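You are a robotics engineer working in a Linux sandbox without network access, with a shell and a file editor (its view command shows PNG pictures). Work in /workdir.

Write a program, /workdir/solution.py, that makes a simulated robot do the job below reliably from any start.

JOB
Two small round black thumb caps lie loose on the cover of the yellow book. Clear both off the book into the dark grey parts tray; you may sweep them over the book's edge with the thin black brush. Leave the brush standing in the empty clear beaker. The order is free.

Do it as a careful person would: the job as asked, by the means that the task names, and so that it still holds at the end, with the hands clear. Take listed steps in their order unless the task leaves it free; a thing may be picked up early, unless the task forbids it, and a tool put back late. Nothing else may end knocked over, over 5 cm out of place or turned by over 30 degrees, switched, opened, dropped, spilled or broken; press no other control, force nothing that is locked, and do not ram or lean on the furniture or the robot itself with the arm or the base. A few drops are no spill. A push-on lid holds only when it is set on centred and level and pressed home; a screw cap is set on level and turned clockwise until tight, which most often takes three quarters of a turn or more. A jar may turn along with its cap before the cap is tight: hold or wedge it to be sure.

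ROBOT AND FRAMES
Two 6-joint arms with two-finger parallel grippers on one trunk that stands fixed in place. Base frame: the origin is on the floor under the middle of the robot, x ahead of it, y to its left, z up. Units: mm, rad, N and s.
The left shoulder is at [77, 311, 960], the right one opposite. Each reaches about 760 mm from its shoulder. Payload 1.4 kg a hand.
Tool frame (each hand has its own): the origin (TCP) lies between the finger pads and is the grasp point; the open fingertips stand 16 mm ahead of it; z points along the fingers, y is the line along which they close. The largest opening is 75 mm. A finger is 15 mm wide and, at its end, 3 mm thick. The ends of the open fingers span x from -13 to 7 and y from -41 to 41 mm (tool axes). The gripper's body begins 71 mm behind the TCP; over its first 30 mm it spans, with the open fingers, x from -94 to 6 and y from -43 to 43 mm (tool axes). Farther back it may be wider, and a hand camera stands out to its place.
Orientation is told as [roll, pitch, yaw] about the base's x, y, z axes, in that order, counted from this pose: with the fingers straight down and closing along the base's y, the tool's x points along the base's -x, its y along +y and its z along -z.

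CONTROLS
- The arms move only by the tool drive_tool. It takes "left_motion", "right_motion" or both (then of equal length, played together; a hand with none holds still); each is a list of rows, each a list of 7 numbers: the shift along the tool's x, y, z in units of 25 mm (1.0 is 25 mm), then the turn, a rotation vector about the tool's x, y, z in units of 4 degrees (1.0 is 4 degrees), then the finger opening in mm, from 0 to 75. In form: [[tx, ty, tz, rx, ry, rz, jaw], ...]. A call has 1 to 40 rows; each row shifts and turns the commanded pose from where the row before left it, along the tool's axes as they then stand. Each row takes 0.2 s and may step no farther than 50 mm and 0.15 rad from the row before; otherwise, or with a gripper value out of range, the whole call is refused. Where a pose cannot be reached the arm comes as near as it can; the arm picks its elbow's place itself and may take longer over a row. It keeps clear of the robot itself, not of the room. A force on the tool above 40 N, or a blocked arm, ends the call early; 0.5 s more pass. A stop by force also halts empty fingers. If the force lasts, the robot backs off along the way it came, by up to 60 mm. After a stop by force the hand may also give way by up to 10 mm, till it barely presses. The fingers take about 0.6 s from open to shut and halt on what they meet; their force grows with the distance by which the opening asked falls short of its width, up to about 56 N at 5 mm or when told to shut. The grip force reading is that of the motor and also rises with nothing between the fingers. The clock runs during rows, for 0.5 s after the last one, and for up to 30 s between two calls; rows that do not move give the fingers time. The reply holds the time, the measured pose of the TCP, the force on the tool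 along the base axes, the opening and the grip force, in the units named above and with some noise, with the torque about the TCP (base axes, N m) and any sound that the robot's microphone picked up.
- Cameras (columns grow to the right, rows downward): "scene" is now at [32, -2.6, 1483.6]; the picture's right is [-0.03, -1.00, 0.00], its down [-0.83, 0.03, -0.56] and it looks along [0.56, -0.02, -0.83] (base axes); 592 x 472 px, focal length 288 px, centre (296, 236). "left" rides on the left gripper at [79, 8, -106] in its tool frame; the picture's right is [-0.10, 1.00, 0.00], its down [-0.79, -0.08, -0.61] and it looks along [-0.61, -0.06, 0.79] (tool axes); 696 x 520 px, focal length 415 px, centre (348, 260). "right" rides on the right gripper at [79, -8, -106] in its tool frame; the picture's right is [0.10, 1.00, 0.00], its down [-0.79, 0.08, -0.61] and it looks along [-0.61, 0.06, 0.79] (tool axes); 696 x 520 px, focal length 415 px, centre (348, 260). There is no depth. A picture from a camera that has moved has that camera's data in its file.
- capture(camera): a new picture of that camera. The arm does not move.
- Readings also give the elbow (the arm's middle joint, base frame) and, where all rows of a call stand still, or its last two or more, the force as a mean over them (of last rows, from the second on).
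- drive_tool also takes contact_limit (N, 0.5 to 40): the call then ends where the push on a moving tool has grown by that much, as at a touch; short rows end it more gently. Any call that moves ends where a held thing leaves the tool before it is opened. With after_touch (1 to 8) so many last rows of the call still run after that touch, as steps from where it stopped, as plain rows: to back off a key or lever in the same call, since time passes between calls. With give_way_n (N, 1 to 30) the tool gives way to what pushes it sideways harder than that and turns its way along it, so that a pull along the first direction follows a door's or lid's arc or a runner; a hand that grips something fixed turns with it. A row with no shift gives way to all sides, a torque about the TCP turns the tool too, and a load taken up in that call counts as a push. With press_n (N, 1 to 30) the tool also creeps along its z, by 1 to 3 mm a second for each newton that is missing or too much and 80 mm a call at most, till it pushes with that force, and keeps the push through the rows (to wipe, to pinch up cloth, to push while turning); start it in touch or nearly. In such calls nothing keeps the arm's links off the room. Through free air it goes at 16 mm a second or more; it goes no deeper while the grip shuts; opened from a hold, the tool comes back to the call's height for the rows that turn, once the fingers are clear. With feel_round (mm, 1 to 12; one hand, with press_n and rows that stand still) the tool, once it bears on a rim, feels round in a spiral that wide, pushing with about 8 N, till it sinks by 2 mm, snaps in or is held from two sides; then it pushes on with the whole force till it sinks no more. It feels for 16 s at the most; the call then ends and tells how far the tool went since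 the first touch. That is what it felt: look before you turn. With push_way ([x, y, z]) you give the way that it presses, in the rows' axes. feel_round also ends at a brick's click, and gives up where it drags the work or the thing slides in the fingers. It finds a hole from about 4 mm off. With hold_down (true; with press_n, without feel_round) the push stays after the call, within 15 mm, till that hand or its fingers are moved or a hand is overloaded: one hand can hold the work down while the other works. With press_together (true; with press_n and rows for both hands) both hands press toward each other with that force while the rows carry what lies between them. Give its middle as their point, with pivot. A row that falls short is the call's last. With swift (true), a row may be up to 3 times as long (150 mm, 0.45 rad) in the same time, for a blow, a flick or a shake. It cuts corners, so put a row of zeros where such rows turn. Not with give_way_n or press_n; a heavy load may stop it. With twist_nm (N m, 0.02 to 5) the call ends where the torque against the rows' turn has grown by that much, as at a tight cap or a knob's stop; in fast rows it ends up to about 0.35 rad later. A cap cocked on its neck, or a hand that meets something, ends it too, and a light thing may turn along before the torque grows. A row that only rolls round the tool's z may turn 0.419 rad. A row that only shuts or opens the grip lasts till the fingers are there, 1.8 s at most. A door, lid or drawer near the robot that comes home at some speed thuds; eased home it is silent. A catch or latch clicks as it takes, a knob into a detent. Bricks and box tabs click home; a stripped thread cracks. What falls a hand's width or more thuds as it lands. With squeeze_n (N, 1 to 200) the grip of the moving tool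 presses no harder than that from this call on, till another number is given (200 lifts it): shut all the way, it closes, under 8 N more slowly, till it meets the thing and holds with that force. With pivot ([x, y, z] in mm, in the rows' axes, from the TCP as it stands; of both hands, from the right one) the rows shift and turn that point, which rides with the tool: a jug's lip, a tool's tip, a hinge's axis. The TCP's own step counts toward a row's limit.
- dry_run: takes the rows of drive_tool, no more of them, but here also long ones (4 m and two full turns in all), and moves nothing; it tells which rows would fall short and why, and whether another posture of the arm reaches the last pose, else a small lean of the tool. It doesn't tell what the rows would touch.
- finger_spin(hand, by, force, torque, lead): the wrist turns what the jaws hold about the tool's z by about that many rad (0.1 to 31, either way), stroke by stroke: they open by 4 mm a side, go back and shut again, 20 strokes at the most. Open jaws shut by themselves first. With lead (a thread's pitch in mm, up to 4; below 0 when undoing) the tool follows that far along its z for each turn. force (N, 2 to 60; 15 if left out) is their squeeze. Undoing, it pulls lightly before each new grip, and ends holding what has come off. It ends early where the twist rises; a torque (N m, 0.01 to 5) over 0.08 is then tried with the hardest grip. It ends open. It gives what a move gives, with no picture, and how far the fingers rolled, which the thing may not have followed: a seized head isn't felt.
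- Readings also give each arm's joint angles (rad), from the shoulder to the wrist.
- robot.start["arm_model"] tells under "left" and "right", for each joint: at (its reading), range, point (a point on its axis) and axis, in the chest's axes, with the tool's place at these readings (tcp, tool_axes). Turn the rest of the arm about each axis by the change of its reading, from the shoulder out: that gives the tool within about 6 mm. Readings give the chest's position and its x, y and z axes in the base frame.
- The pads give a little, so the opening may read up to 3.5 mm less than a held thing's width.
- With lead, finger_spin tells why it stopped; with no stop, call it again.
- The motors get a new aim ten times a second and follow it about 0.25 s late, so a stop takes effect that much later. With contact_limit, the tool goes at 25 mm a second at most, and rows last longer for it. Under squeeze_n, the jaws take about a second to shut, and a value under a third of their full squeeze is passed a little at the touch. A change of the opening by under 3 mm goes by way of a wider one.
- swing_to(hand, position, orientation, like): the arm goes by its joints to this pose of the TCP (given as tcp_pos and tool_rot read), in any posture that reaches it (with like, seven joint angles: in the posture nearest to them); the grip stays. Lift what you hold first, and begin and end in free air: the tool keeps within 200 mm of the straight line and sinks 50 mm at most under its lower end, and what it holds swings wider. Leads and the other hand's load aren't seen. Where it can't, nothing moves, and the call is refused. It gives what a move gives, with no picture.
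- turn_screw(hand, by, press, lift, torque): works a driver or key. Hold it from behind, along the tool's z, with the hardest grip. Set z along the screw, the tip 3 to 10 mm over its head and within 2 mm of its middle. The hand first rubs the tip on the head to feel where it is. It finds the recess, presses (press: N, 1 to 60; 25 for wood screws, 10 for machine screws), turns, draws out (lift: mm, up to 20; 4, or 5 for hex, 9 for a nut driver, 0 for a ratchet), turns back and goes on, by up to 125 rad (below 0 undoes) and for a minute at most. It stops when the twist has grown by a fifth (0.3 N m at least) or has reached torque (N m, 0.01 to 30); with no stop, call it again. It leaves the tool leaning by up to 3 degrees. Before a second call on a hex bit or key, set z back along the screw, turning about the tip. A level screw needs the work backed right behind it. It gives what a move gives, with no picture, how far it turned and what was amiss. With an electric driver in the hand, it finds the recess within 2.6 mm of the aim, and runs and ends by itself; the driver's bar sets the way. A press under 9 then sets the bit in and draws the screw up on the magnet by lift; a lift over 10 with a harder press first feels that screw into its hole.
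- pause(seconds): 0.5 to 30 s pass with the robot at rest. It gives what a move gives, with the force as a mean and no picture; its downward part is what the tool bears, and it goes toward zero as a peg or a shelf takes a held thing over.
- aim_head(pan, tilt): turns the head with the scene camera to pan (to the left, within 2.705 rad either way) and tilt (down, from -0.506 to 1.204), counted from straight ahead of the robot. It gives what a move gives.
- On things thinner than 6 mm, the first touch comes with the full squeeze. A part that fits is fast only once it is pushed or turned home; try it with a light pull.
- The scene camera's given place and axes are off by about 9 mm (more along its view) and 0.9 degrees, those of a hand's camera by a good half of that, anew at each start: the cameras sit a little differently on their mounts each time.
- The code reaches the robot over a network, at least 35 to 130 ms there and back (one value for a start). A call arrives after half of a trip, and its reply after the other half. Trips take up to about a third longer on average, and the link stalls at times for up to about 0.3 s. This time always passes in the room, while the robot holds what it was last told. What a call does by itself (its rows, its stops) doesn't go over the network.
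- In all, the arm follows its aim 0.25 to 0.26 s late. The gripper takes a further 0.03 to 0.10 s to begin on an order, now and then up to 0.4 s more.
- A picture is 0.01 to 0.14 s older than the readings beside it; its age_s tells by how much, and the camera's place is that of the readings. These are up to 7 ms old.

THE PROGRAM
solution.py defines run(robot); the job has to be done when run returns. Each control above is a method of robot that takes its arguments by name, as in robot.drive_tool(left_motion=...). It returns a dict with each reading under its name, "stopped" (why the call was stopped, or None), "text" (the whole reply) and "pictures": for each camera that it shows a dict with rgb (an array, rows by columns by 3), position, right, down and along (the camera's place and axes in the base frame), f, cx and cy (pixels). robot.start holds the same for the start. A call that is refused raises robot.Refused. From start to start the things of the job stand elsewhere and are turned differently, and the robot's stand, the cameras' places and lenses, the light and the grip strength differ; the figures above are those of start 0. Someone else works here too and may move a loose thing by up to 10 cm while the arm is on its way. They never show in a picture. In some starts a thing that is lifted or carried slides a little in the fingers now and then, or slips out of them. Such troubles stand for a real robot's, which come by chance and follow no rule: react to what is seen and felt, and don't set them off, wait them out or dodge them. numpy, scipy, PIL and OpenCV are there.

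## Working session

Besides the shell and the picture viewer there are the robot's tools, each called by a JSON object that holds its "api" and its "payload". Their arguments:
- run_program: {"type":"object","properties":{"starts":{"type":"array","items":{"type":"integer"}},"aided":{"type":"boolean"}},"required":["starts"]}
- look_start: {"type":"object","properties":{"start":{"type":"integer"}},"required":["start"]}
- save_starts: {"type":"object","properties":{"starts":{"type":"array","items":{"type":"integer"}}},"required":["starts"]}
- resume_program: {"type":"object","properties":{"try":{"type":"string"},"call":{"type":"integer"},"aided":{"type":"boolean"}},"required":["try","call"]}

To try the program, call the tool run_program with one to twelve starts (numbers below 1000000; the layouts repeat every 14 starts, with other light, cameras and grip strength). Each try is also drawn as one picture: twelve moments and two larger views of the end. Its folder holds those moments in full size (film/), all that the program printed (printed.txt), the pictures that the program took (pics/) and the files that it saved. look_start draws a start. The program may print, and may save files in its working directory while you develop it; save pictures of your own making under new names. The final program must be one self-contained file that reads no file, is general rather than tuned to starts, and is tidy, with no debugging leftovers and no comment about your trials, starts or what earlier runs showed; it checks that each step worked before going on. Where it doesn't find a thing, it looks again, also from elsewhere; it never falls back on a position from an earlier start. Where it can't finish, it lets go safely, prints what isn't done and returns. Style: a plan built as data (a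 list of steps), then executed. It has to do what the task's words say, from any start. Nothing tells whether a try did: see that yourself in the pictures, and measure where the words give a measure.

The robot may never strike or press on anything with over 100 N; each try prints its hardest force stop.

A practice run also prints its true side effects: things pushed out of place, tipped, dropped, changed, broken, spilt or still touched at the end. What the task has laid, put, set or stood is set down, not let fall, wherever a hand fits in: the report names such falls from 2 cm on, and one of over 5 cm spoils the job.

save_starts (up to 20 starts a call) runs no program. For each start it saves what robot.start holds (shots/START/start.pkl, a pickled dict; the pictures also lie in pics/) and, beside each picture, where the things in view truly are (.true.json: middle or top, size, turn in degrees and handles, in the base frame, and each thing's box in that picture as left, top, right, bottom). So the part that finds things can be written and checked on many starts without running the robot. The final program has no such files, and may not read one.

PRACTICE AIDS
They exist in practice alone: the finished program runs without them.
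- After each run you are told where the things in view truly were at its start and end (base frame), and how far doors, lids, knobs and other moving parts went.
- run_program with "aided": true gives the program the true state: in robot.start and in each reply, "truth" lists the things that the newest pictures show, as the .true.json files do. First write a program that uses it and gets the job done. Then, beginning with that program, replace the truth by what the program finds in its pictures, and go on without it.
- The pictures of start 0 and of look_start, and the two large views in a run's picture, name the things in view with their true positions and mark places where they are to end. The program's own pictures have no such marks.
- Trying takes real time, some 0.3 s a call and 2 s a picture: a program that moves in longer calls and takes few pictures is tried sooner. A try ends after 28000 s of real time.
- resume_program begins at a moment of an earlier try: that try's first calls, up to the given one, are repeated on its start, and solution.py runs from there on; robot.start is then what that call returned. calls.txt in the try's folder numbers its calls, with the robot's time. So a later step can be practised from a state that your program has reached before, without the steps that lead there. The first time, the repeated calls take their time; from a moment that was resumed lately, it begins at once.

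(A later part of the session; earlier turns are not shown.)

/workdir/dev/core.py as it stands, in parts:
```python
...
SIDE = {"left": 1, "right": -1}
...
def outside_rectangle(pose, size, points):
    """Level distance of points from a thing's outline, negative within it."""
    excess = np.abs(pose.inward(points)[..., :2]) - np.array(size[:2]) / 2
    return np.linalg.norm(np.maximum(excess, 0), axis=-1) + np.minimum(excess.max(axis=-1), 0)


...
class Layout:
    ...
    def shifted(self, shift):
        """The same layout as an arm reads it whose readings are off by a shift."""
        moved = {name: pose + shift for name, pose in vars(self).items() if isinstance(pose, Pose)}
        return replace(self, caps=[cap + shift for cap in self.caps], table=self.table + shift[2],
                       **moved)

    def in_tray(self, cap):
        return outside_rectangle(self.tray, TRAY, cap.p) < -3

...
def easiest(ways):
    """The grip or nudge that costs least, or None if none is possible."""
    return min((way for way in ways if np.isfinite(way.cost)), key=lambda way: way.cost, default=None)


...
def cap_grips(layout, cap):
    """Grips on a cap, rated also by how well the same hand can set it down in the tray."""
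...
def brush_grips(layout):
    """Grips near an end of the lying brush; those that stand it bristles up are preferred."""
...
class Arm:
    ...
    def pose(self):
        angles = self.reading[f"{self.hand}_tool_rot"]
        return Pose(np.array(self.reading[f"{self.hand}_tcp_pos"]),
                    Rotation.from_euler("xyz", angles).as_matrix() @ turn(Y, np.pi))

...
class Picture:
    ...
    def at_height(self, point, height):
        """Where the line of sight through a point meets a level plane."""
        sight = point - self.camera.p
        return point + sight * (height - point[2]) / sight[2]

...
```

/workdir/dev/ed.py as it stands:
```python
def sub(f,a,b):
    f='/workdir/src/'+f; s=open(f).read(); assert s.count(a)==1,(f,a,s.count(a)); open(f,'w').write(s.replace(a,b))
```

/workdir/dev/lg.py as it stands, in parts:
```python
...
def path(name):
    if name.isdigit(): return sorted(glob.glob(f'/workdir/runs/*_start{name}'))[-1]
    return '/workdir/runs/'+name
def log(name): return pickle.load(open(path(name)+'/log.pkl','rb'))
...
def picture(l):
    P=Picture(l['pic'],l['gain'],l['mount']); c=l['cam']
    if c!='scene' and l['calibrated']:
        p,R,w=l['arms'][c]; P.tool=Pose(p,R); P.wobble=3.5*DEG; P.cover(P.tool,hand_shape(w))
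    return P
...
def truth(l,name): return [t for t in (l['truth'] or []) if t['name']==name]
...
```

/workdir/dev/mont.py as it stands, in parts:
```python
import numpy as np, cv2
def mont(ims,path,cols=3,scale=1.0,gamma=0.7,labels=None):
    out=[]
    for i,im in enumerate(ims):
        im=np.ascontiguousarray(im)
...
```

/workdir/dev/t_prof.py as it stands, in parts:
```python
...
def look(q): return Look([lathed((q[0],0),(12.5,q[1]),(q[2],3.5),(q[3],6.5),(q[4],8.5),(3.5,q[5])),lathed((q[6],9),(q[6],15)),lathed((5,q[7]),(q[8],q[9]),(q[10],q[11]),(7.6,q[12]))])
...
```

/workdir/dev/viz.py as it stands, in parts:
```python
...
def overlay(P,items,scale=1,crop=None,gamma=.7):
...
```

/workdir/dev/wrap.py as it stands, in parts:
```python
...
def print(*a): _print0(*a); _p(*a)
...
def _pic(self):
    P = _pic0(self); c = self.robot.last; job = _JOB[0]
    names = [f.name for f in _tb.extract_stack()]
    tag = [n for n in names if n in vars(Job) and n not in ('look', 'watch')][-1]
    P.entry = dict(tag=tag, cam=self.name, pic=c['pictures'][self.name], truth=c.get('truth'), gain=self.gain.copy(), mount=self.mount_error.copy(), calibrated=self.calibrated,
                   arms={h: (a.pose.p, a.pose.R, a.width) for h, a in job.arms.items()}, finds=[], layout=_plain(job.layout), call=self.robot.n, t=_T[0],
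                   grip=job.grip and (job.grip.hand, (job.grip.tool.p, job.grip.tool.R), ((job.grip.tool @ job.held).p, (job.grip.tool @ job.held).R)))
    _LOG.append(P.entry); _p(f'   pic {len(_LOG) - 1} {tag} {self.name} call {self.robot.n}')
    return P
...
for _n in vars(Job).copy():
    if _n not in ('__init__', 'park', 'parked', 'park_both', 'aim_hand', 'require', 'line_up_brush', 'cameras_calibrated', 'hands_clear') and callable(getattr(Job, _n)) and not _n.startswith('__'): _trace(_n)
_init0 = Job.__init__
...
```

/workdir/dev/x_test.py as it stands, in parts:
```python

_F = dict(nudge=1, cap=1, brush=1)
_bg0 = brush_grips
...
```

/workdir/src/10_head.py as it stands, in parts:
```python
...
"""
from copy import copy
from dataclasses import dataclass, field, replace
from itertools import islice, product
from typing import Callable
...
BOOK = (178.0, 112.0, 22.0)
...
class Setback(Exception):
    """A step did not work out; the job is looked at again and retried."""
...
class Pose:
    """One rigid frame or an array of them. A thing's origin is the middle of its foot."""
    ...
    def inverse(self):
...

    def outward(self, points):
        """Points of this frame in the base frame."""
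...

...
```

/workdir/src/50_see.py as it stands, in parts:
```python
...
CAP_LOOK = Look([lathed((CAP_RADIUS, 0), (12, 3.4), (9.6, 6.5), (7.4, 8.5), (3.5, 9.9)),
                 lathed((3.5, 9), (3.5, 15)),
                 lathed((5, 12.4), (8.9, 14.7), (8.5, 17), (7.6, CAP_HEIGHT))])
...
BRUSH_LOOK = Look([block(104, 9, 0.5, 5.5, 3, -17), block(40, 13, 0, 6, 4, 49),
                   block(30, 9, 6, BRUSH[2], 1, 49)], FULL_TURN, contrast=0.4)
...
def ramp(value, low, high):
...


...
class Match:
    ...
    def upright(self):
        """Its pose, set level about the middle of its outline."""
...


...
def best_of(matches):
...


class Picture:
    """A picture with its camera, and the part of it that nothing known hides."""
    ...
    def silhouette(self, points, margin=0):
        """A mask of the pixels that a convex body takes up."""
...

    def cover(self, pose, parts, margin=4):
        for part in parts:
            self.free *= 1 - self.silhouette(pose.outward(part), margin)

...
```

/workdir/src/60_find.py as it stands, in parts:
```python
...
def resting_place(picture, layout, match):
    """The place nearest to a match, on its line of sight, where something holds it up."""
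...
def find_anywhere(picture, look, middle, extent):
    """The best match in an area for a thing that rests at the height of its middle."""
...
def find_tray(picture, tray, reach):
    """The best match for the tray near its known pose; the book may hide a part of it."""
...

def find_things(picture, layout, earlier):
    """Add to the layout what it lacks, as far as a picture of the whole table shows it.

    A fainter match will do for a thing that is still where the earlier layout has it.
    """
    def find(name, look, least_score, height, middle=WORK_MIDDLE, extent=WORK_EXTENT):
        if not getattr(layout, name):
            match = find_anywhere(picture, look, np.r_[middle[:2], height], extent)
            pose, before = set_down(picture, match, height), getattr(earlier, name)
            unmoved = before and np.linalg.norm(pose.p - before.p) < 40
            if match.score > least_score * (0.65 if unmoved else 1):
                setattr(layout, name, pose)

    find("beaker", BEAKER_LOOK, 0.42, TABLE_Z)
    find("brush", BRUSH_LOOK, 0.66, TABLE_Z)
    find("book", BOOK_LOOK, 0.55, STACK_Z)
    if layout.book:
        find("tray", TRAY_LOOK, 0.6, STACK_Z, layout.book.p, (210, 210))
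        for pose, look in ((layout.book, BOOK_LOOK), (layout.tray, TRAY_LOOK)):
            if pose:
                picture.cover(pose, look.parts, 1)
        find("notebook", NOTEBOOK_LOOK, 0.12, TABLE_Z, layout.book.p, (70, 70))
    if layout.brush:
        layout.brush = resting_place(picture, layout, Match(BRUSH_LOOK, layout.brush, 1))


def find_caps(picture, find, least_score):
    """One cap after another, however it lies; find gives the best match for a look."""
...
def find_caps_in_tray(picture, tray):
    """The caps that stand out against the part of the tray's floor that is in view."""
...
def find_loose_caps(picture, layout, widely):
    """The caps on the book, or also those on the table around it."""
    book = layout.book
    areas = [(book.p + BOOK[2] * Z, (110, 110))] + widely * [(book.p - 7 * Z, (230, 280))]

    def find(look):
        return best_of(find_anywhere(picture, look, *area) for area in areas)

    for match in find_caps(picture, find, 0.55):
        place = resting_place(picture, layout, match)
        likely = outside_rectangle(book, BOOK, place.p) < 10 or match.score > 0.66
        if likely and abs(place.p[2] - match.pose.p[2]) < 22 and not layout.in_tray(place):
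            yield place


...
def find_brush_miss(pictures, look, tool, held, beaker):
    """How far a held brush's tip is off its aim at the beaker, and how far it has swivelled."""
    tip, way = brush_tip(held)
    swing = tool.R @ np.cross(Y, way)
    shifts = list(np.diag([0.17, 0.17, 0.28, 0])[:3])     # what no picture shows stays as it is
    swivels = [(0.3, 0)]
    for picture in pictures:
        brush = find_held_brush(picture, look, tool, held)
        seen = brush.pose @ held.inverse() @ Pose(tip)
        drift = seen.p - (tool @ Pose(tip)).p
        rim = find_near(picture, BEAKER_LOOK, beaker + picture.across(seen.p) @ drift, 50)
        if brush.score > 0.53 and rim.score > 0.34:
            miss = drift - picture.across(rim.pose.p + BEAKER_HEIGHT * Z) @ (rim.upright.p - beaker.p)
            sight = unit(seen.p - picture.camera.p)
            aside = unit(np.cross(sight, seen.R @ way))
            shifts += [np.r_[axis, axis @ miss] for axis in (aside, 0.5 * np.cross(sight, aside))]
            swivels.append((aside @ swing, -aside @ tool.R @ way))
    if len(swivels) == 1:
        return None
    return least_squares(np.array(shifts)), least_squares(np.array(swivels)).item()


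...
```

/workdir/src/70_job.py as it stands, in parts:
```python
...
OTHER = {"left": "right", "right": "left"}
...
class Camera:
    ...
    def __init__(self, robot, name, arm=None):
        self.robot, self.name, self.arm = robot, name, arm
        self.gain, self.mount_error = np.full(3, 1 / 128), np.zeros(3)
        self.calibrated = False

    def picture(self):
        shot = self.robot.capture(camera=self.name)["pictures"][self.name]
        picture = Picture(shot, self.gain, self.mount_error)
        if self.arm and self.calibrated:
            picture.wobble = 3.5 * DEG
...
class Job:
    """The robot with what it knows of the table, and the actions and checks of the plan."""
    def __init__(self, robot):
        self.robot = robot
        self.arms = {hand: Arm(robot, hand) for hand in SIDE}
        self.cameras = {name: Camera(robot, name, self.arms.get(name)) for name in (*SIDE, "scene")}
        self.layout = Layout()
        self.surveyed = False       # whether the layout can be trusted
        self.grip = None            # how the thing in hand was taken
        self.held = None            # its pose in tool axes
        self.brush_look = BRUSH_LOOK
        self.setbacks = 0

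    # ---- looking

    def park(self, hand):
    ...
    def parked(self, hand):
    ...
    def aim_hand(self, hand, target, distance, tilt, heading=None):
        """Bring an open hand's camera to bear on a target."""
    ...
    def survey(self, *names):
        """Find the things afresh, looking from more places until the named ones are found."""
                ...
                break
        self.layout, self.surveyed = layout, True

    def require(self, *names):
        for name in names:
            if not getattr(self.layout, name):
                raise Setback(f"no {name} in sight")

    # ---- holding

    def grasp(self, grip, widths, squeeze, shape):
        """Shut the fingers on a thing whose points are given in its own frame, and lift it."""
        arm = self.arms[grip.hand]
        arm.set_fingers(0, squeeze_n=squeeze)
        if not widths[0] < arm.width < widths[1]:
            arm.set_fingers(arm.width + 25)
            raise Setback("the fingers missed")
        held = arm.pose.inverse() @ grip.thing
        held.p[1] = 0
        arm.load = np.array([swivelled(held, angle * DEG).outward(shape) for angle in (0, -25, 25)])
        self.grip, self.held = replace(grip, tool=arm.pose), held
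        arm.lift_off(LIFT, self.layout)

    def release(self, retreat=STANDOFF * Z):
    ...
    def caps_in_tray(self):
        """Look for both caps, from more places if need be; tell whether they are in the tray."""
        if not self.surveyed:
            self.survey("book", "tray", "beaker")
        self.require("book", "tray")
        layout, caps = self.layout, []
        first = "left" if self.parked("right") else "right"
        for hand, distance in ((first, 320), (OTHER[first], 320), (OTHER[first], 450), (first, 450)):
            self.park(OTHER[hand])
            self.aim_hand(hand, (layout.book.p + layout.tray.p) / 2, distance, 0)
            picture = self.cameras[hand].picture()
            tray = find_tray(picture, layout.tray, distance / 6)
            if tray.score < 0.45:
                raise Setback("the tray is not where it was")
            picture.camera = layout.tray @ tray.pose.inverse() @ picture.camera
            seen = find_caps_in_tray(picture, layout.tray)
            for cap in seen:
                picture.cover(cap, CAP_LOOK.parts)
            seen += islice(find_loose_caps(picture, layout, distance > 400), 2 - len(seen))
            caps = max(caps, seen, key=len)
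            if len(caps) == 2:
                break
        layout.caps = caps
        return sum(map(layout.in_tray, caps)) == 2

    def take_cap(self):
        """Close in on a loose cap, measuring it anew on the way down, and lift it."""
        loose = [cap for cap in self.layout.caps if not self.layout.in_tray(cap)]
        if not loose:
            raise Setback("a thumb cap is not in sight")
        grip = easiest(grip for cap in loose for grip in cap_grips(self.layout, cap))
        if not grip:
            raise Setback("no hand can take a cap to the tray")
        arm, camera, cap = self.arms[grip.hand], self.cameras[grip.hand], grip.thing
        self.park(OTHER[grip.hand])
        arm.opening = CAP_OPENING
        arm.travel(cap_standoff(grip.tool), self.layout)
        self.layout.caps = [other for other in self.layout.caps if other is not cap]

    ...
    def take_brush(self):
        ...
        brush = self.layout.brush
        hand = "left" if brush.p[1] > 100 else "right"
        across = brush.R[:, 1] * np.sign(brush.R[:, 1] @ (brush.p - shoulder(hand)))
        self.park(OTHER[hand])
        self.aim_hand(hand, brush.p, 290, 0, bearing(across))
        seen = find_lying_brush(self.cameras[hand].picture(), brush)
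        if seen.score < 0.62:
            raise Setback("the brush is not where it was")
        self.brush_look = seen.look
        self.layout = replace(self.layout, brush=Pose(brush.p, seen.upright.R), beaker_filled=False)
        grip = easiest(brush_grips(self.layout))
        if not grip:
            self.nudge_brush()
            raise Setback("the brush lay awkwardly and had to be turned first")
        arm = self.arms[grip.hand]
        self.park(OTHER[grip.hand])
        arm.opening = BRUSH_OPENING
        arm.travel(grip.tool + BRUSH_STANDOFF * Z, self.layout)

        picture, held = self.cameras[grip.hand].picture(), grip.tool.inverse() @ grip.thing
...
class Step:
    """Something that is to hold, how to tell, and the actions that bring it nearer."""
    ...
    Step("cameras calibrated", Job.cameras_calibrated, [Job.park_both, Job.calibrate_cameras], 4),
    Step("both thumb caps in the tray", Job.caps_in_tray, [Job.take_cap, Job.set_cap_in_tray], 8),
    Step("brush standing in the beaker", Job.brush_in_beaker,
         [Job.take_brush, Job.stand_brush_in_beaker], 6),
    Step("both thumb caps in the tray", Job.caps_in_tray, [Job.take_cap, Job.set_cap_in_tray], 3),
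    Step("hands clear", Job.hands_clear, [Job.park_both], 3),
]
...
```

```bash
cd /workdir && ./py dev/tr.py 101 | head -90; cat dev/lg.py; cat dev/multi.py
```

```text
0 #3 calibrate_ l <> f.72(257,466,1004)
1 #4 calibrate_ r <> f.66(274,-449,1009)
2 #5 calibrate_ s <>
3 #7 survey s <> G.65(721,-145,739) b.92(567,-257,732) Bk.85 T.84(684,-12,750) N.30
4 #9 caps_in_tr l <601,156,785 646,124,785> T.77(637,10,781) c.90(643,117,789) c.90(690,84,787)
5 #11 take_cap l <601,156,785 575,101,785> c.44(621,111,833) c1.52(644,147,772) c2.54(649,148,772)
   Setback on the way to 'both thumb caps in the tray': the cap is not where it was
   [18s #11] recover
6 #16 survey s <> G.76(698,-127,768) b.91(563,-235,749) Bk.88 T.81(678,5,767) N.26
7 #18 caps_in_tr l <601,156,785 575,101,785> T.74(638,11,780) c.94(624,81,789) c.92(651,134,789)
8 #21 take_cap r <601,156,785 575,101,785> c.31(680,70,773)
   Setback on the way to 'both thumb caps in the tray': the cap is not where it was
   [47s #21] recover
9 #26 survey s <> G.59(706,-155,733) b.89(529,-257,768) Bk.92 T.81(667,-24,749) N.27
10 #28 caps_in_tr l <601,156,785 575,101,785> T.75(637,10,780) c.94(598,52,788) c.90(624,105,788)
11 #31 take_cap r <601,156,785 575,101,785> c.43(553,75,818) c1.51(549,70,818)
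   Setback on the way to 'both thumb caps in the tray': the cap is not where it was
   [78s #31] recover
12 #36 survey s <> G.66(697,-142,750) b.87(550,-247,749) Bk.87 T.77(664,-9,762) N.25
13 #38 caps_in_tr l <601,156,785 575,101,785> T.72(637,10,781) c.93(605,66,790) c.89(632,120,788)
14 #41 take_cap r <601,156,785 575,101,785> c.43(571,104,803) c1.51(549,70,819)
   Setback on the way to 'both thumb caps in the tray': the cap is not where it was
   [110s #41] recover
15 #46 survey s <> G.68(698,-143,762) b.92(567,-257,732) Bk.91 T.83(684,-12,751) N.29
16 #48 caps_in_tr l <601,156,785 575,101,785> T.77(637,10,780) c.95(615,63,789) c.92(642,117,789)
17 #51 take_cap r <601,156,785 575,101,785> c.29(668,62,778)
   Setback on the way to 'both thumb caps in the tray': the cap is not where it was
   [140s #51] recover
18 #56 survey s <> G.72(702,-128,764) b.90(562,-235,751) Bk.88 T.82(680,4,765) N.26
19 #58 caps_in_tr l <601,156,785 575,101,785> T.73(638,11,781) c.89(624,80,788) c.92(651,134,788)
20 #61 take_cap r <601,156,785 575,101,785> c.31(680,70,773)
   Setback on the way to 'both thumb caps in the tray': the cap is not where it was
   [171s #61] recover
21 #66 survey s <> G.55(706,-158,734) b.88(554,-268,728) Bk.92 T.81(670,-24,746) N.30
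22 #68 caps_in_tr l <601,156,785 575,101,785> T.75(637,9,780) c.91(598,51,789) c.91(624,105,789)
23 #71 take_cap r <601,156,785 575,101,785> c.43(552,74,818) c1.51(550,72,817)
   Setback on the way to 'both thumb caps in the tray': the cap is not where it was
   [204s #71] recover
24 #76 survey s <> G.48(700,-142,746) b.87(549,-246,751) Bk.88 T.79(665,-9,762) N.25
25 #78 caps_in_tr l <601,156,785 575,101,785> T.73(637,10,781) c.91(606,67,788) c.90(633,120,788)
26 #81 take_cap r <601,156,785 575,101,785> c.62(576,113,799) c1.51(548,70,820)
   Setback on the way to 'both thumb caps in the tray': the cap is not where it was
   [236s #81] recover
27 #86 survey s <> G.75(701,-141,760) b.91(566,-257,733) Bk.91 T.83(686,-13,748) N.29
28 #88 caps_in_tr l <601,156,785 575,101,785> T.75(637,10,780) c.94(616,62,789) c.92(643,116,789)
29 #91 survey s <> G.80(704,-143,757) b.91(567,-257,732) Bk.90 T.84(686,-13,748) N.30
30 #92 brush_in_b s <517,-214,758^0> G.83(695,-141,766) st.19(683,-110,786)
31 #94 take_brush r <517,-214,758^0> b.91(524,-216,751)
32 #96 take_brush r <517,-214,758^0> f.00(536,-217,741)
   Setback on the way to 'brush standing in the beaker': the brush is not where it was
   [279s #96] recover
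33 #101 survey s <> G.74(685,-124,780) b.90(560,-234,752) Bk.88 T.83(678,5,766) N.26
34 #102 brush_in_b s <517,-214,758^0> G.62(691,-126,774) st.17(725,-162,756)
35 #104 take_brush r <517,-214,758^0> b.92(524,-214,751)
36 #106 take_brush r <517,-214,758^0> f.00(532,-214,748)
   Setback on the way to 'brush standing in the beaker': the brush is not where it was
   [303s #106] recover
37 #111 survey s <> G.71(687,-151,753) b.89(553,-268,730) Bk.92 T.82(655,-24,765) N.27
38 #112 brush_in_b s <517,-214,758^0> G.70(695,-153,746) st.12(702,-128,746)
39 #114 take_brush r <517,-214,758^0> b.91(525,-216,750)
40 #116 take_brush r <517,-214,758^0> b.60(542,-224,752)
   width 8.7 right tool [ 505.8 -184.7  770. ] tilt 26 cost 3.1
41 #128 sight_brus s <663,-121,963^91>
42 #129 sight_brus l <663,-121,963^91> f.42(684,-161,949) G.74(695,-154,745) f.62(657,-108,986) G.56(675,-123,781)
   -> (array([11.3, -3.9, 14.5]), -3)
43 #131 sight_brus s <652,-120,949^91>
44 #132 sight_brus l <652,-120,949^91> f.36(622,-63,950) G.10(644,-60,791) f.64(645,-108,981) G.63(675,-124,780)
   -> (array([ 1.3, -6.3,  7.8]), -3)
45 #134 sight_brus s <650,-114,942^91>
46 #135 sight_brus l <650,-114,942^91> f.39(621,-63,951) G.20(715,-40,700) f.73(644,-102,969) G.66(676,-125,780)
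   -> (array([ 0.5, -1. ,  1.3]), -2)
47 #141 sight_brus s <666,-113,843^91>
48 #142 sight_brus l <666,-113,843^91> f.40(670,-66,906) G.14(791,-52,750) f.77(667,-110,868) G.43(688,-131,776)
   -> (array([ 0.8, -3.6,  2.2]), -2)
   [379s #143] release
49 #150 survey s <> G.61(703,-150,737) b.81(703,-144,804) Bk.92 T.81(669,-24,748) N.28
50 #151 brush_in_b s <667,-96,817^58> G.59(703,-150,737) st.79(703,-179,725)
51 #153 brush_in_b r <667,-96,817^58> G.47(675,-94,763) st.57(657,-125,773)
   -> True
52 #155 caps_in_tr r <601,156,785 575,101,785> T.73(639,34,774) c.53(602,52,785)
53 #158 caps_in_tr l <601,156,785 575,101,785> T.74(637,10,780) c.94(598,51,789) c.91(625,105,788)
54 #161 take_cap r <601,156,785 575,101,785> c.43(553,81,815) c1.50(550,71,817)
   Setback on the way to 'both thumb caps in the tray': the cap is not where it was
   [430s #161] recover
55 #166 survey s <> G.36(695,-136,746) b.74(721,-128,798) Bk.87 T.80(664,-8,763) N.27
56 #168 caps_in_tr l <601,156,785 575,101,785> T.72(636,11,782) c.95(606,65,786) c.90(631,120,786)
57 #171 take_cap r <601,156,785 575,101,785> c.65(576,112,799) c1.52(549,72,818)
   Setback on the way to 'both thumb caps in the tray': the cap is not where it was
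   [464s #171] recover
58 #176 survey s <> G.42(703,-136,754) b.79(721,-133,803) Bk.90 T.81(684,-13,750) N.30
import pickle,numpy as np,cv2,sys,glob,os
import core as S
from core import *
from viz import overlay
from mont import mont
np.set_printoptions(precision=1,suppress=True,linewidth=200)
BRUSH_LOOKS=[BRUSH_LOOK]+ROLLED_BRUSH_LOOKS; TRAY_LOOKS=[TRAY_LOOK]*2
def path(name):
    if name.isdigit(): return sorted(glob.glob(f'/workdir/runs/*_start{name}'))[-1]
    return '/workdir/runs/'+name
def log(name): return pickle.load(open(path(name)+'/log.pkl','rb'))
def ev(name): return pickle.load(open(path(name)+'/ev.pkl','rb'))
def picture(l):
    P=Picture(l['pic'],l['gain'],l['mount']); c=l['cam']
    if c!='scene' and l['calibrated']:
        p,R,w=l['arms'][c]; P.tool=Pose(p,R); P.wobble=3.5*DEG; P.cover(P.tool,hand_shape(w))
    return P
def layout(l):
    d=l['layout']; f=Layout.__dataclass_fields__
    return Layout(**{k:(Pose(*v) if isinstance(v,tuple) else [Pose(*c) for c in v] if isinstance(v,list) else v) for k,v in d.items() if k in f})
def truth(l,name): return [t for t in (l['truth'] or []) if t['name']==name]
def show(name,idx,out='/workdir/v.png',cols=3,scale=.6,least=.3,crop=None,zoom=1):
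    L=log(name); ims=[]
    for i in idx:
        l=L[i]; P=picture(l); items=[]
        for n,p,R,s,cp in l['finds']:
            if n and s>least: items.append((eval(n),Pose(p-cp+P.camera.p,R),(0,255,0) if s>.5 else (255,0,0)))
        cr=None
        if crop:
            cs=[P.project((it[1].p+it[0].height*it[1].R[:,2])[None])[0] for it in items] or [P.centre]
            cr=(np.mean(cs,axis=0),crop)
        ims.append(overlay(P,items,zoom,cr))
    mont(ims,out,cols,scale,1,[f"{i} {L[i]['tag']} {L[i]['cam']}" for i in idx])
if __name__=='__main__':
    kw=dict(a.split('=') for a in sys.argv[2:] if '=' in a); kw={k:eval(v) for k,v in kw.items()}
    show(sys.argv[1],[int(a) for a in sys.argv[2:] if '=' not in a],**kw)
from lg import *
ims=[];lab=[]
for a in sys.argv[2:]:
    n,i=a.split(':'); l=log(n)[int(i)]; P=picture(l)
    ims.append(overlay(P,[(eval(nm),Pose(p-cp+P.camera.p,R),(0,255,0)) for nm,p,R,s,cp in l['finds'] if nm and s>.2],1,None)); lab.append(a)
mont(ims,'/workdir/v.png',3,float(sys.argv[1]),1,lab)
```

```bash
cd /workdir && cat > dev/t_err.py <<'E'
from lg import *
import re
seen={}
for d in sorted(glob.glob('/workdir/runs/01[3-9]_start*')+glob.glob('/workdir/runs/0[2-9]*_start*')):
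    if os.path.exists(d+'/log.pkl'): seen[int(d.split('start')[1])]=d
for s,d in sorted(seen.items()):
    L=log(os.path.basename(d)); out=[f'{s:4d}']
    def tr(l,name):
        t=truth(l,name); return np.array(t[0].get('middle',t[0].get('top'))) if t else None
    T=[tr(l,'parts tray') for l in L]; T=[t for t in T if t is not None]
    T=T[0]-[0,0,8] if T else [tr(l,'grey parts tray') for l in L if tr(l,'grey parts tray') is not None][0]-[0,0,1]
    done=set()
    for l in L:
        for n,p,R,sc,cp in l['finds']:
            key=(l['tag'],l['cam'])
            if n=='TRAY_LOOK' and key not in done and sc>.45 and l['tag']!='set_cap_in_tray':
                done.add(key); P=picture(l); q=P.at_height(p+[0,0,12],775)
                out.append(f"{l['cam'][0]}:({q[0]-T[0]:4.0f},{q[1]-T[1]:4.0f})"+(f"[{p[0]-T[0]:3.0f},{p[1]-T[1]:3.0f},{p[2]-T[2]:3.0f}]" if l['cam']!='scene' else ''))
            if n=='CAP_LOOK' and l['tag']=='take_cap' and key not in done and sc>.7:
                cs=[np.array(t['middle'])-[0,0,9] for t in truth(l,'thumb cap')]
                if cs:
                    done.add(key); e=min((p-c for c in cs),key=np.linalg.norm); out.append(f"C{l['cam'][0]}[{e[0]:3.0f},{e[1]:3.0f},{e[2]:3.0f}]")
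    print(' '.join(out))
E
./py dev/t_err.py
```

```text
Traceback (most recent call last):
  File "/workdir/dev/t_err.py", line 11, in <module>
    T=T[0]-[0,0,8] if T else [tr(l,'grey parts tray') for l in L if tr(l,'grey parts tray') is not None][0]-[0,0,1]
      ~~~~^~~~~~~~
TypeError: unsupported operand type(s) for -: 'NoneType' and 'int'
```

```bash
cd /workdir && ./py - <<'E'
from lg import *
L=log('101')
for t in L[3]['truth']: print(t)
E
```

```text
{'name': 'thumb cap', 'centre': [601.0, 156.0, 794.0], 'size': [25.0, 25.0, 18.0], 'yaw': 17.0, 'tilt': 0, 'foot_top_z': [785.0, 803.0]}
{'name': 'grey parts tray', 'top': [630.0, 26.0, 764.0], 'size': [100.0, 70.0], 'yaw': 0.0}
{'name': 'thumb cap', 'centre': [646.0, 124.0, 794.0], 'size': [25.0, 25.0, 18.0], 'yaw': -85.0, 'tilt': 0, 'foot_top_z': [785.0, 803.0]}
{'name': 'antistatic brush', 'centre': [517.0, -214.0, 758.0], 'size': [138.0, 14.0, 17.0], 'yaw': 140.0, 'tilt': 0, 'foot_top_z': [750.0, 767.0]}
{'name': 'beaker', 'top': [667.0, -104.0, 754.0], 'size': [47.0, 47.0], 'yaw': -87.0}
```

```bash
cd /workdir && sed -i "s/t\[0\].get('middle'/t[0].get('centre'/; s/t\['middle'\]/t['centre']/" dev/t_err.py && ./py dev/t_err.py
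```

```text
   0 s:(  -5,  -3) l:(  10, -17)[  3,-12,  6] Cl[  1,  2,  5] r:(   5,  12)[ 14, 16, -6]
   4 s:(   3,   0) l:( -12,  16)[ -2,  9,-11] Cr[  4, -5, -3] r:(  -1,  -2)[  9,  1, -8] Cl[ -1, -1, -5]
   9 s:( -18,  -3) l:(  26, -24)[ 11,-14, 14] Cl[  2,-11, 14] r:( -11,  -1)[ 11, 10,-19]
  11 s:(  21,  -8) l:(  -7,  16)[  3,  9,-12] Cr[ -1, -2, -3] r:( -12, -12)[  7, -5,-20] Cl[  1,  1, -4]
  30 s:(   9,   3) l:( -17,  12)[ -2,  3,-14] Cl[  2,  8,-11] r:(  19,  22)[  8, 16,  8]
  33 s:( -11,   7) l:(   3,   5)[  6,  4, -3] Cl[ -3, -1,  1] r:(   8,  14)[ -1, 10,  6]
  35 s:(  13,   7) l:(   7,   1)[  6,  1,  1] Cl[  0, -2,  3] r:(  14,  15)[  3,  8, 11]
  36 s:(  -2,  -8) l:(   6, -14)[ -1,-10,  7] Cl[  0, -2,  7] r:(  11,  16)[  4, 12,  6]
  38 s:(   1,  -6) l:(   3,   2)[  4,  1, -1] Cl[  0, -1,  3] r:(  -1,   2)[ -2,  1,  1]
  40 s:(   9,  -3) l:(  15, -25)[  3,-15, 11] Cr[ -1, -0, -1] r:(  -4,  -6)[  0, -5, -4] Cl[  1, -3, 10]
  41 s:(  10,   2) l:( -13,  10)[ -2,  3,-11] Cl[  0,  4, -5] r:(  19,  23)[  4, 15, 13]
  42 s:(  16,   8) l:(  11, -14)[  4, -9,  5] Cl[  1,  0,  7] r:(   6,   8)[  2,  6,  4]
  43 s:(  -9, -13) l:(  -6,   9)[  1,  6, -7] Cl[ -3, -1, -3] r:(  -1,  15)[ -1, 15, -0]
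  45 s:( -12, -10) l:(  26, -31)[  4,-17, 18] Cl[  1, -5, 12] r:(  21,  15)[  5,  7, 13] Cr[ -4, 10, 10]
  48 s:( -21,   2) l:(   4,  -3)[  3, -3,  0] Cl[  1, -0,  2] r:(   1,   3)[  6,  5, -5]
  53 s:(  -4,   4) l:(  -7,  15)[  4,  8,-10] Cr[  3, -7,-10] r:( -11, -13)[ -5,-11, -6]
  55 s:( -20,   7) l:( -13,  11)[ -1,  5,-12] Cl[  2,  6, -7] r:(  22,  21)[  4, 13, 13]
  58 s:(  22,  -6) l:( -15,   9)[ -4,  3,-10] Cl[  2,  7, -7]
 101 s:(  44, -38) l:(  28, -29)[  7,-16, 18] r:(  22,  16)[  9,  8, 11]
```

{"api": "save_starts", "payload": {"starts": [200,201,202,203,204,205,206,207,208,209,210,211,212,213,214,215,216,217,218,101]}}

```text
shots/200: start.pkl, pics/000_scene.true.json, pics/000_right.true.json, pics/000_left.true.json
shots/201: start.pkl, pics/000_scene.true.json, pics/000_right.true.json, pics/000_left.true.json
shots/202: start.pkl, pics/000_scene.true.json, pics/000_right.true.json, pics/000_left.true.json
shots/203: start.pkl, pics/000_scene.true.json, pics/000_right.true.json, pics/000_left.true.json
shots/204: start.pkl, pics/000_scene.true.json, pics/000_right.true.json, pics/000_left.true.json
shots/205: start.pkl, pics/000_scene.true.json, pics/000_right.true.json, pics/000_left.true.json
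shots/206: start.pkl, pics/000_scene.true.json, pics/000_right.true.json, pics/000_left.true.json
shots/207: start.pkl, pics/000_scene.true.json, pics/000_right.true.json, pics/000_left.true.json
shots/208: start.pkl, pics/000_scene.true.json, pics/000_right.true.json, pics/000_left.true.json
shots/209: start.pkl, pics/000_scene.true.json, pics/000_right.true.json, pics/000_left.true.json
shots/210: start.pkl, pics/000_scene.true.json, pics/000_right.true.json, pics/000_left.true.json
shots/211: start.pkl, pics/000_scene.true.json, pics/000_right.true.json, pics/000_left.true.json
shots/212: start.pkl, pics/000_scene.true.json, pics/000_right.true.json, pics/000_left.true.json
shots/213: start.pkl, pics/000_scene.true.json, pics/000_right.true.json, pics/000_left.true.json
shots/214: start.pkl, pics/000_scene.true.json, pics/000_right.true.json, pics/000_left.true.json
shots/215: start.pkl, pics/000_scene.true.json, pics/000_right.true.json, pics/000_left.true.json
shots/216: start.pkl, pics/000_scene.true.json, pics/000_right.true.json, pics/000_left.true.json
shots/217: start.pkl, pics/000_scene.true.json, pics/000_right.true.json, pics/000_left.true.json
shots/218: start.pkl, pics/000_scene.true.json, pics/000_right.true.json, pics/000_left.true.json
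shots/101: start.pkl, pics/000_scene.true.json, pics/000_right.true.json, pics/000_left.true.json
```

```bash
cd /workdir && ./py dev/tr.py 48 8 16; ./py dev/tr.py 53 10 16; ./py - <<'E'
from lg import *
ims=[];lab=[]
for n,i in (('48',9),('48',10),('53',11),('53',12)):
    l=log(n)[i]; P=picture(l); ims.append(overlay(P,[],1,None)); lab.append(f'{n}:{i}')
mont(ims,'/workdir/v.png',2,.9,1,lab)
E
```

```text
8 #27 survey s <> G.71(658,-256,722) b.86(497,-135,724) Bk.88 T.69(621,76,739) N.23
9 #29 caps_in_tr l <562,93,763 610,208,785> T.67(631,74,766) c.85(587,205,783) c1.58(512,103,788) c2.54(506,104,802)
10 #32 caps_in_tr r <562,93,763 610,208,785> T.61(636,81,758) c.81(591,214,778) c.59(511,74,794) c1.66(509,74,791) c2.76(499,66,808)
11 #34 caps_in_tr r <562,93,763 610,208,785> T.62(632,79,760) c.76(595,216,775) c.77(601,222,770) c.64(510,72,794) c.62(513,76,791) c1.64(507,72,792) c1.60(512,75,786) c2.78(496,64,809) c2.63(508,72,795) c1.50(
12 #37 caps_in_tr l <562,93,763 610,208,785> T.65(633,72,763) c.80(591,206,784) c.83(595,206,780) c1.56(506,106,800) c1.54(513,102,790) c2.56(500,107,814) c2.55(789,-104,749)
13 #39 take_cap l <562,93,763 610,208,785> c.85(613,209,785)
14 #41 take_cap l <562,93,763 610,208,785> c.88(613,208,785)
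15 #43 take_cap l <562,93,763 610,208,785> c.85(613,209,785)
   width 17.2 left tool [607.2 210.5 808.1] tilt 32 cost 0.7
16 #47 set_cap_in l <562,93,763 589,95,811^8> T.43(635,71,764)
   [125s #50] release
10 #30 take_cap r <581,49,785 601,98,785> c.85(584,45,781)
   width 16.9 right tool [578.5  41.8 807. ] tilt 40 cost 1.1
   Setback on the way to 'both thumb caps in the tray': the held thing slipped out
   [82s #35] recover
   [82s #35] put_back
   [82s #35] release
11 #41 survey s <> G.67(686,-245,749) b.83(517,-254,765) Bk.93 T.81(626,-18,769) N.31
12 #43 caps_in_tr l <529,-80,741^104 601,98,785> T.68(633,-16,753) c.91(599,105,789) c2.51(657,-32,777)
13 #46 caps_in_tr r <529,-80,741^104 601,98,785> T.74(625,-35,757) c.87(603,104,782)
14 #48 caps_in_tr r <529,-80,741^104 601,98,785> T.76(626,-40,754) c.85(602,104,783) c.85(602,104,782) c2.52(634,22,775) c2.57(769,-75,780)
15 #51 caps_in_tr l <529,-80,741^104 601,98,785> T.66(642,-16,739) c.89(600,111,805) c.51(763,-160,779) c1.56(752,-36,787) c2.73(531,-77,742) c2.55(763,-159,778)
16 #54 take_cap r <529,-80,741^104 601,98,785> c.67(599,94,781) c1.60(655,125,749)
```

View /workdir/v.png

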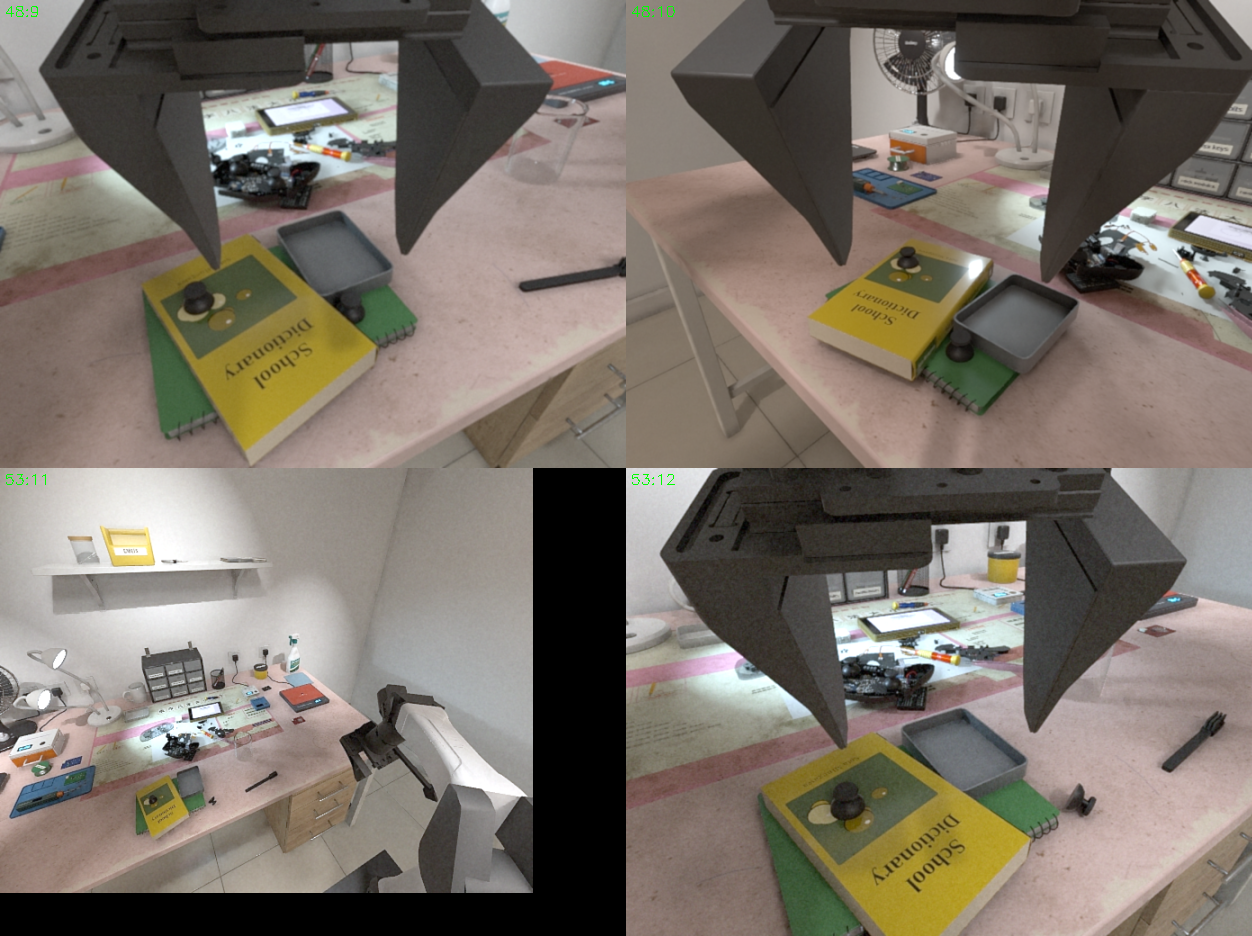

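```bash
cd /workdir && ./py - <<'E'
import json,glob,numpy as np
out=[]
for d in sorted(glob.glob('shots/*'),key=lambda s:int(s.split('/')[1])):
    try:
        c=json.load(open(d+'/pics/000_scene.json')); T=json.load(open(d+'/pics/000_scene.true.json'))
    except Exception as e: continue
    T=T if isinstance(T,list) else T.get('things',T)
    R=np.column_stack([c['right'],c['down'],c['along']]); p=np.array(c['position']); es=[]
    for t in T:
        if t['name']=='thumb cap':
            b=t.get('box') or t.get('box_px') or [v for k,v in t.items() if 'box' in k][0]
            u=[(b[0]+b[2])/2-c['cx'],(b[1]+b[3])/2-c['cy'],c['f']]; r=R@u; q=p+r*(t['centre'][2]-p[2])/r[2]; es.append((q-t['centre'])[:2])
    if es: out.append(f"{d[6:]}:{np.mean(es,axis=0).round().astype(int).tolist()}")
print(' '.join(out))
E
```

```text
Traceback (most recent call last):
  File "<stdin>", line 11, in <module>
IndexError: list index out of range
```

```bash
cd /workdir && head -c 500 shots/200/pics/000_scene.true.json | tr -d ' \n'
```

```text
{"time_s":0.0,"things":[{"name":"thumbcap","centre":[573.0,99.0,794.0],"size":[25.0,25.0,18.0],"yaw":46.0,"tilt":0,"foot_top_z":[785.0,803.0]},{"name":"greypartstray","top":[630.0,-24.0,764.0],"size":[100.0,70.0],"yaw":0.0},{"name":"thumbcap","centre":[636.0,122.0,794.0],"size":[25.0,25.0,18.0],"yaw":41.0,"tilt":0,"foot_top_z":[785.0,803.0],"box":[255,213,261,220]},{"name":"antistaticbrush","centre":[479.0,-120.0,758.0],"size":[138
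```

```bash
cd /workdir && ./py - <<'E'
import json,glob,numpy as np
out=[]
for d in sorted(glob.glob('shots/*'),key=lambda s:int(s.split('/')[1])):
    try:
        c=json.load(open(d+'/pics/000_scene.json')); T=json.load(open(d+'/pics/000_scene.true.json'))['things']
    except Exception as e: continue
    R=np.column_stack([c['right'],c['down'],c['along']]); p=np.array(c['position']); es=[]
    for t in T:
        if t['name'] in('thumb cap','lab beaker','parts tray') and 'box' in t:
            b=t['box']
            u=[(b[0]+b[2])/2-c['cx'],(b[1]+b[3])/2-c['cy'],c['f']]; r=R@u; q=p+r*(t['centre'][2]-p[2])/r[2]; es.append((q-t['centre'])[:2])
    if es: out.append(f"{d[6:]}:{np.median(es,axis=0).round().astype(int).tolist()}")
print(' '.join(out))
E
```

```text
0:[-7, 4] 1:[-11, 13] 2:[3, -1] 3:[-7, 9] 4:[-5, -6] 5:[-1, -9] 6:[-18, -6] 7:[-1, 8] 8:[3, 3] 9:[-24, -7] 10:[14, -9] 11:[12, -13] 12:[10, 6] 13:[0, -7] 14:[11, 12] 15:[-3, 3] 16:[-9, -4] 17:[-7, -5] 18:[4, -10] 19:[-9, -4] 101:[26, -37] 200:[-4, -17] 201:[-9, -1] 202:[19, 30] 203:[3, -7] 204:[-8, -13] 205:[-3, 8] 206:[-5, -9] 207:[4, 4] 208:[-19, 4] 209:[1, -15] 210:[5, 10] 211:[-8, -6] 212:[-4, -7] 213:[0, 7] 214:[15, 6] 215:[15, -2] 216:[4, 10] 217:[-22, -6] 218:[-15, -15]
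```

```bash
cd /workdir && ./py - <<'E'
from ed import sub
J='70_job.py'
sub(J,'''        self.calibrated = False

    def picture(self):
        shot = self.robot.capture(camera=self.name)["pictures"][self.name]
        picture = Picture(shot, self.gain, self.mount_error)
''','''        self.axes, self.calibrated = np.eye(3), False

    def picture(self):
        shot = self.robot.capture(camera=self.name)["pictures"][self.name]
        picture = Picture(shot, self.gain, self.mount_error)
        self.axes = picture.camera.R
''')
sub(J,'''        self.brush_look = BRUSH_LOOK
        self.setbacks = 0
''','''        self.brush_look = BRUSH_LOOK
        self.landmark = None        # where the hands saw the tray
        self.misses = Counter()     # each hand's tries since it last took hold of something
        self.setbacks = 0
''')
sub(J,'''    # ---- holding

''','''    def look_at_tray(self, hand, distance, reach):
        """A hand's picture of the book and the tray, and the tray's pose as it shows there."""
        self.require("book", "tray")
        self.park(OTHER[hand])
        self.aim_hand(hand, (self.layout.book.p + self.layout.tray.p) / 2, distance, 0)
        picture = self.cameras[hand].picture()
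        tray = find_tray(picture, self.layout.tray, reach)
        if tray.score < 0.45:
            raise Setback("the tray is not where it was")
        return picture, tray.pose

    def align_head(self):
        """Correct the head camera by where both hands see the tray from close by."""
        self.survey("book", "tray")
        right, left = (self.look_at_tray(hand, 320, 90)[1].p for hand in ("right", "left"))
        if np.linalg.norm((right - left)[:2]) > 50:
            raise Setback("the hands see the tray in different places")
        shift = ((right + left) / 2 - self.layout.tray.p) * [0.85, 0.85, 0]
        head = self.cameras["scene"]
        head.mount_error += shift @ head.axes
        self.layout = self.layout.shifted(shift)
        self.landmark = self.layout.tray

    def head_aligned(self):
        if not self.landmark:
            return False
        self.survey("book", "tray", "beaker")
        self.require("tray")
        return np.linalg.norm(self.layout.tray.p - self.landmark.p) < 20

    # ---- holding

    def choose(self, grips):
        """The easiest grip, if there is one; a hand that keeps missing gives way to the other."""
        grip = easiest(replace(grip, cost=grip.cost + self.misses[grip.hand] ** 2 / 2)
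                       for grip in grips)
        if grip:
            self.misses[grip.hand] += 1
        return grip

''')
sub(J,'''        self.grip, self.held = replace(grip, tool=arm.pose), held
''','''        self.grip, self.held = replace(grip, tool=arm.pose), held
        self.misses.clear()
''')
sub(J,'''        self.require("book", "tray")
        layout, caps = self.layout, []
        first = "left" if self.parked("right") else "right"
        for hand, distance in ((first, 320), (OTHER[first], 320), (OTHER[first], 450), (first, 450)):
            self.park(OTHER[hand])
            self.aim_hand(hand, (layout.book.p + layout.tray.p) / 2, distance, 0)
            picture = self.cameras[hand].picture()
            tray = find_tray(picture, layout.tray, distance / 6)
            if tray.score < 0.45:
                raise Setback("the tray is not where it was")
            picture.camera = layout.tray @ tray.pose.inverse() @ picture.camera
            seen = find_caps_in_tray(picture, layout.tray)
            for cap in seen:
                picture.cover(cap, CAP_LOOK.parts)
            seen += islice(find_loose_caps(picture, layout, distance > 400), 2 - len(seen))
''','''        layout, caps = self.layout, []
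        first, second = sorted(("right", "left") if self.setbacks % 2 else SIDE, key=self.parked)
        for hand, distance, widely in ((first, 320, False), (second, 320, True),
                                       (second, 450, True), (first, 400, True)):
            picture, tray = self.look_at_tray(hand, distance, distance / 6)
            picture.camera = layout.tray @ tray.inverse() @ picture.camera
            seen = find_caps_in_tray(picture, layout.tray)
            for cap in seen:
                picture.cover(cap, CAP_LOOK.parts)
            seen += islice(find_loose_caps(picture, layout, widely), 2 - len(seen))
''')
sub(J,'grip = easiest(grip for cap in loose for grip in cap_grips(self.layout, cap))','grip = self.choose(grip for cap in loose for grip in cap_grips(self.layout, cap))')
sub(J,'''        self.brush_look = seen.look
        self.layout = replace(self.layout, brush=Pose(brush.p, seen.upright.R), beaker_filled=False)
        grip = easiest(brush_grips(self.layout))
''','''        drift = (seen.upright.p - brush.p) * [1, 1, 0]
        brush = Pose(brush.p + drift * ramp(np.linalg.norm(drift), 15, 50), seen.upright.R)
        self.brush_look = seen.look
        self.layout = replace(self.layout, brush=brush, beaker_filled=False)
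        grip = self.choose(brush_grips(self.layout))
''')
sub(J,'''    Step("both thumb caps in the tray", Job.caps_in_tray, [Job.take_cap, Job.set_cap_in_tray], 8),
    Step("brush standing in the beaker", Job.brush_in_beaker,
         [Job.take_brush, Job.stand_brush_in_beaker], 6),
    Step("both thumb caps in the tray", Job.caps_in_tray, [Job.take_cap, Job.set_cap_in_tray], 3),
''','''    Step("head camera in line with the hands", Job.head_aligned, [Job.align_head], 3),
    Step("both thumb caps in the tray", Job.caps_in_tray, [Job.take_cap, Job.set_cap_in_tray], 8),
    Step("brush standing in the beaker", Job.brush_in_beaker,
         [Job.take_brush, Job.stand_brush_in_beaker], 9),
    Step("both thumb caps in the tray", Job.caps_in_tray, [Job.take_cap, Job.set_cap_in_tray], 4),
''')
sub('10_head.py','from copy import copy\n','from collections import Counter\nfrom copy import copy\n')
sub('60_find.py','''    """The caps on the book, or also those on the table around it."""
    book = layout.book
    areas = [(book.p + BOOK[2] * Z, (110, 110))] + widely * [(book.p - 7 * Z, (230, 280))]

    def find(look):
        return best_of(find_anywhere(picture, look, *area) for area in areas)

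    for match in find_caps(picture, find, 0.55):
        place = resting_place(picture, layout, match)
        likely = outside_rectangle(book, BOOK, place.p) < 10 or match.score > 0.66
        if likely and abs(place.p[2] - match.pose.p[2]) < 22 and not layout.in_tray(place):
            yield place
''','''    """The caps on the book, then also those around it, short of the parts behind the tray."""
    book, tray = layout.book, layout.tray
    areas = [(book.p + BOOK[2] * Z, (110, 110), 10, 22),
             ((book.p + tray.p) / 2 - [60, 0, 7], (160, 330), np.inf, 45)]
    for middle, extent, off_book, off_height in areas[:1 + widely]:
        view = copy(picture)
        for match in find_caps(view, partial(find_anywhere, view, middle=middle, extent=extent), 0.55):
            place = resting_place(view, layout, match)
            if (outside_rectangle(book, BOOK, place.p) < off_book and place.p[0] < tray.p[0] + 75
                    and abs(place.p[2] - match.pose.p[2]) < off_height and not layout.in_tray(place)):
                picture.cover(match.pose, match.look.parts, 6)
                yield place
''')
sub('50_see.py','self.free *= 1 - self.silhouette(pose.outward(part), margin)','self.free = self.free * (1 - self.silhouette(pose.outward(part), margin))')
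sub('10_head.py','from itertools','from functools import partial\nfrom itertools')
E
./mk && cat > dev/t_wide.py <<'E'
from lg import *
import time
from multiprocessing import Pool
def one(d):
    out=[]
    for i,l in enumerate(log(os.path.basename(d))):
        if l['tag'] not in('caps_in_tray','look_at_tray') or (len(sys.argv)>2 and i>int(sys.argv[2])): continue
        P=picture(l); Y_=layout(l); n,p,R,s,cp=l['finds'][0]
        if s<.45: continue
        P.camera=Y_.tray@Pose(p,R).inverse()@P.camera
        tt=truth(l,'grey parts tray'); off=(Y_.tray.p-np.array(tt[0]['top']))*[1,1,0] if tt else 0
        caps=[np.array(t['centre'])+off for t in truth(l,'thumb cap')]
        seen=find_caps_in_tray(P,Y_.tray)
        for c in seen: P.cover(c,CAP_LOOK.parts)
        t=time.time(); loose=list(find_loose_caps(P,Y_,True)); allc=seen+loose
        false=[c.p for c in allc if min([np.linalg.norm((c.p-q)[:2]) for q in caps]+[99])>14]
        miss=[q for q in caps if min([np.linalg.norm((c.p-q)[:2]) for c in allc]+[99])>14]
        if false or miss or len(allc)!=2: out.append(f"{os.path.basename(d)}:{i} {l['cam'][0]} n={len(allc)} false {[f.round().tolist() for f in false]} miss {[m.round().tolist() for m in miss]} {time.time()-t:.0f}s")
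    return out
if __name__=='__main__':
    ds=[d for d in sorted(glob.glob('/workdir/runs/'+sys.argv[1])) if os.path.exists(d+'/log.pkl')]
    for o in Pool(2).imap(one,ds):
        for x in o: print(x)
E
time ./py dev/t_wide.py '01[67]_*' 24
```

```text
016_start33:4 l n=3 false [[567.0, -142.0, 750.0]] miss [] 6s
017_start45:9 l n=1 false [] miss [[639.0, 110.0, 794.0]] 4s
017_start48:9 l n=1 false [] miss [[535.0, 92.0, 772.0]] 4s
017_start48:10 r n=1 false [] miss [[535.0, 92.0, 772.0]] 4s
017_start48:12 l n=1 false [] miss [[535.0, 92.0, 772.0]] 3s
017_start48:17 l n=1 false [] miss [[566.0, 89.0, 772.0]] 3s
017_start48:18 r n=1 false [] miss [[566.0, 89.0, 772.0]] 4s
017_start48:20 l n=1 false [] miss [[566.0, 89.0, 772.0]] 3s
017_start48:22 l n=1 false [] miss [[545.0, 96.0, 772.0]] 3s
017_start48:23 r n=1 false [] miss [[545.0, 96.0, 772.0]] 4s
017_start53:13 r n=1 false [] miss [[530.0, -74.0, 761.0]] 3s
017_start53:14 r n=1 false [] miss [[530.0, -74.0, 761.0]] 3s
017_start53:15 l n=2 false [[618.0, 105.0, 785.0]] miss [[602.0, 104.0, 794.0]] 5s
017_start53:20 r n=1 false [] miss [[533.0, -81.0, 761.0]] 3s
real	1m57.928s
user	3m48.615s
sys	0m2.030s
```

```bash
cd /workdir && ./py - <<'E'
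from ed import sub
sub('60_find.py','(160, 330), np.inf, 45)]','(160, 330), np.inf, 55)]')
sub('60_find.py','''    for middle, extent, off_book, off_height in areas''','''    if layout.brush:
        picture.cover(layout.brush, BRUSH_LOOK.parts, 15)
    for middle, extent, off_book, off_height in areas''')
sub('60_find.py','rim.score > 0.34','rim.score > 0.28')
E
sed 's/nudge=1, cap=1, brush=1/nudge=0, cap=1, brush=0/' dev/x_test.py > dev/x_cap.py
sed -i "s/'require', 'line_up_brush'/'require', 'choose', 'look_at_tray', 'line_up_brush'/; s/n not in ('look', 'watch')/n not in ('look_at_tray',)/" dev/wrap.py && ./mkdev dev/x_cap.py
```

```text
(no output)
```

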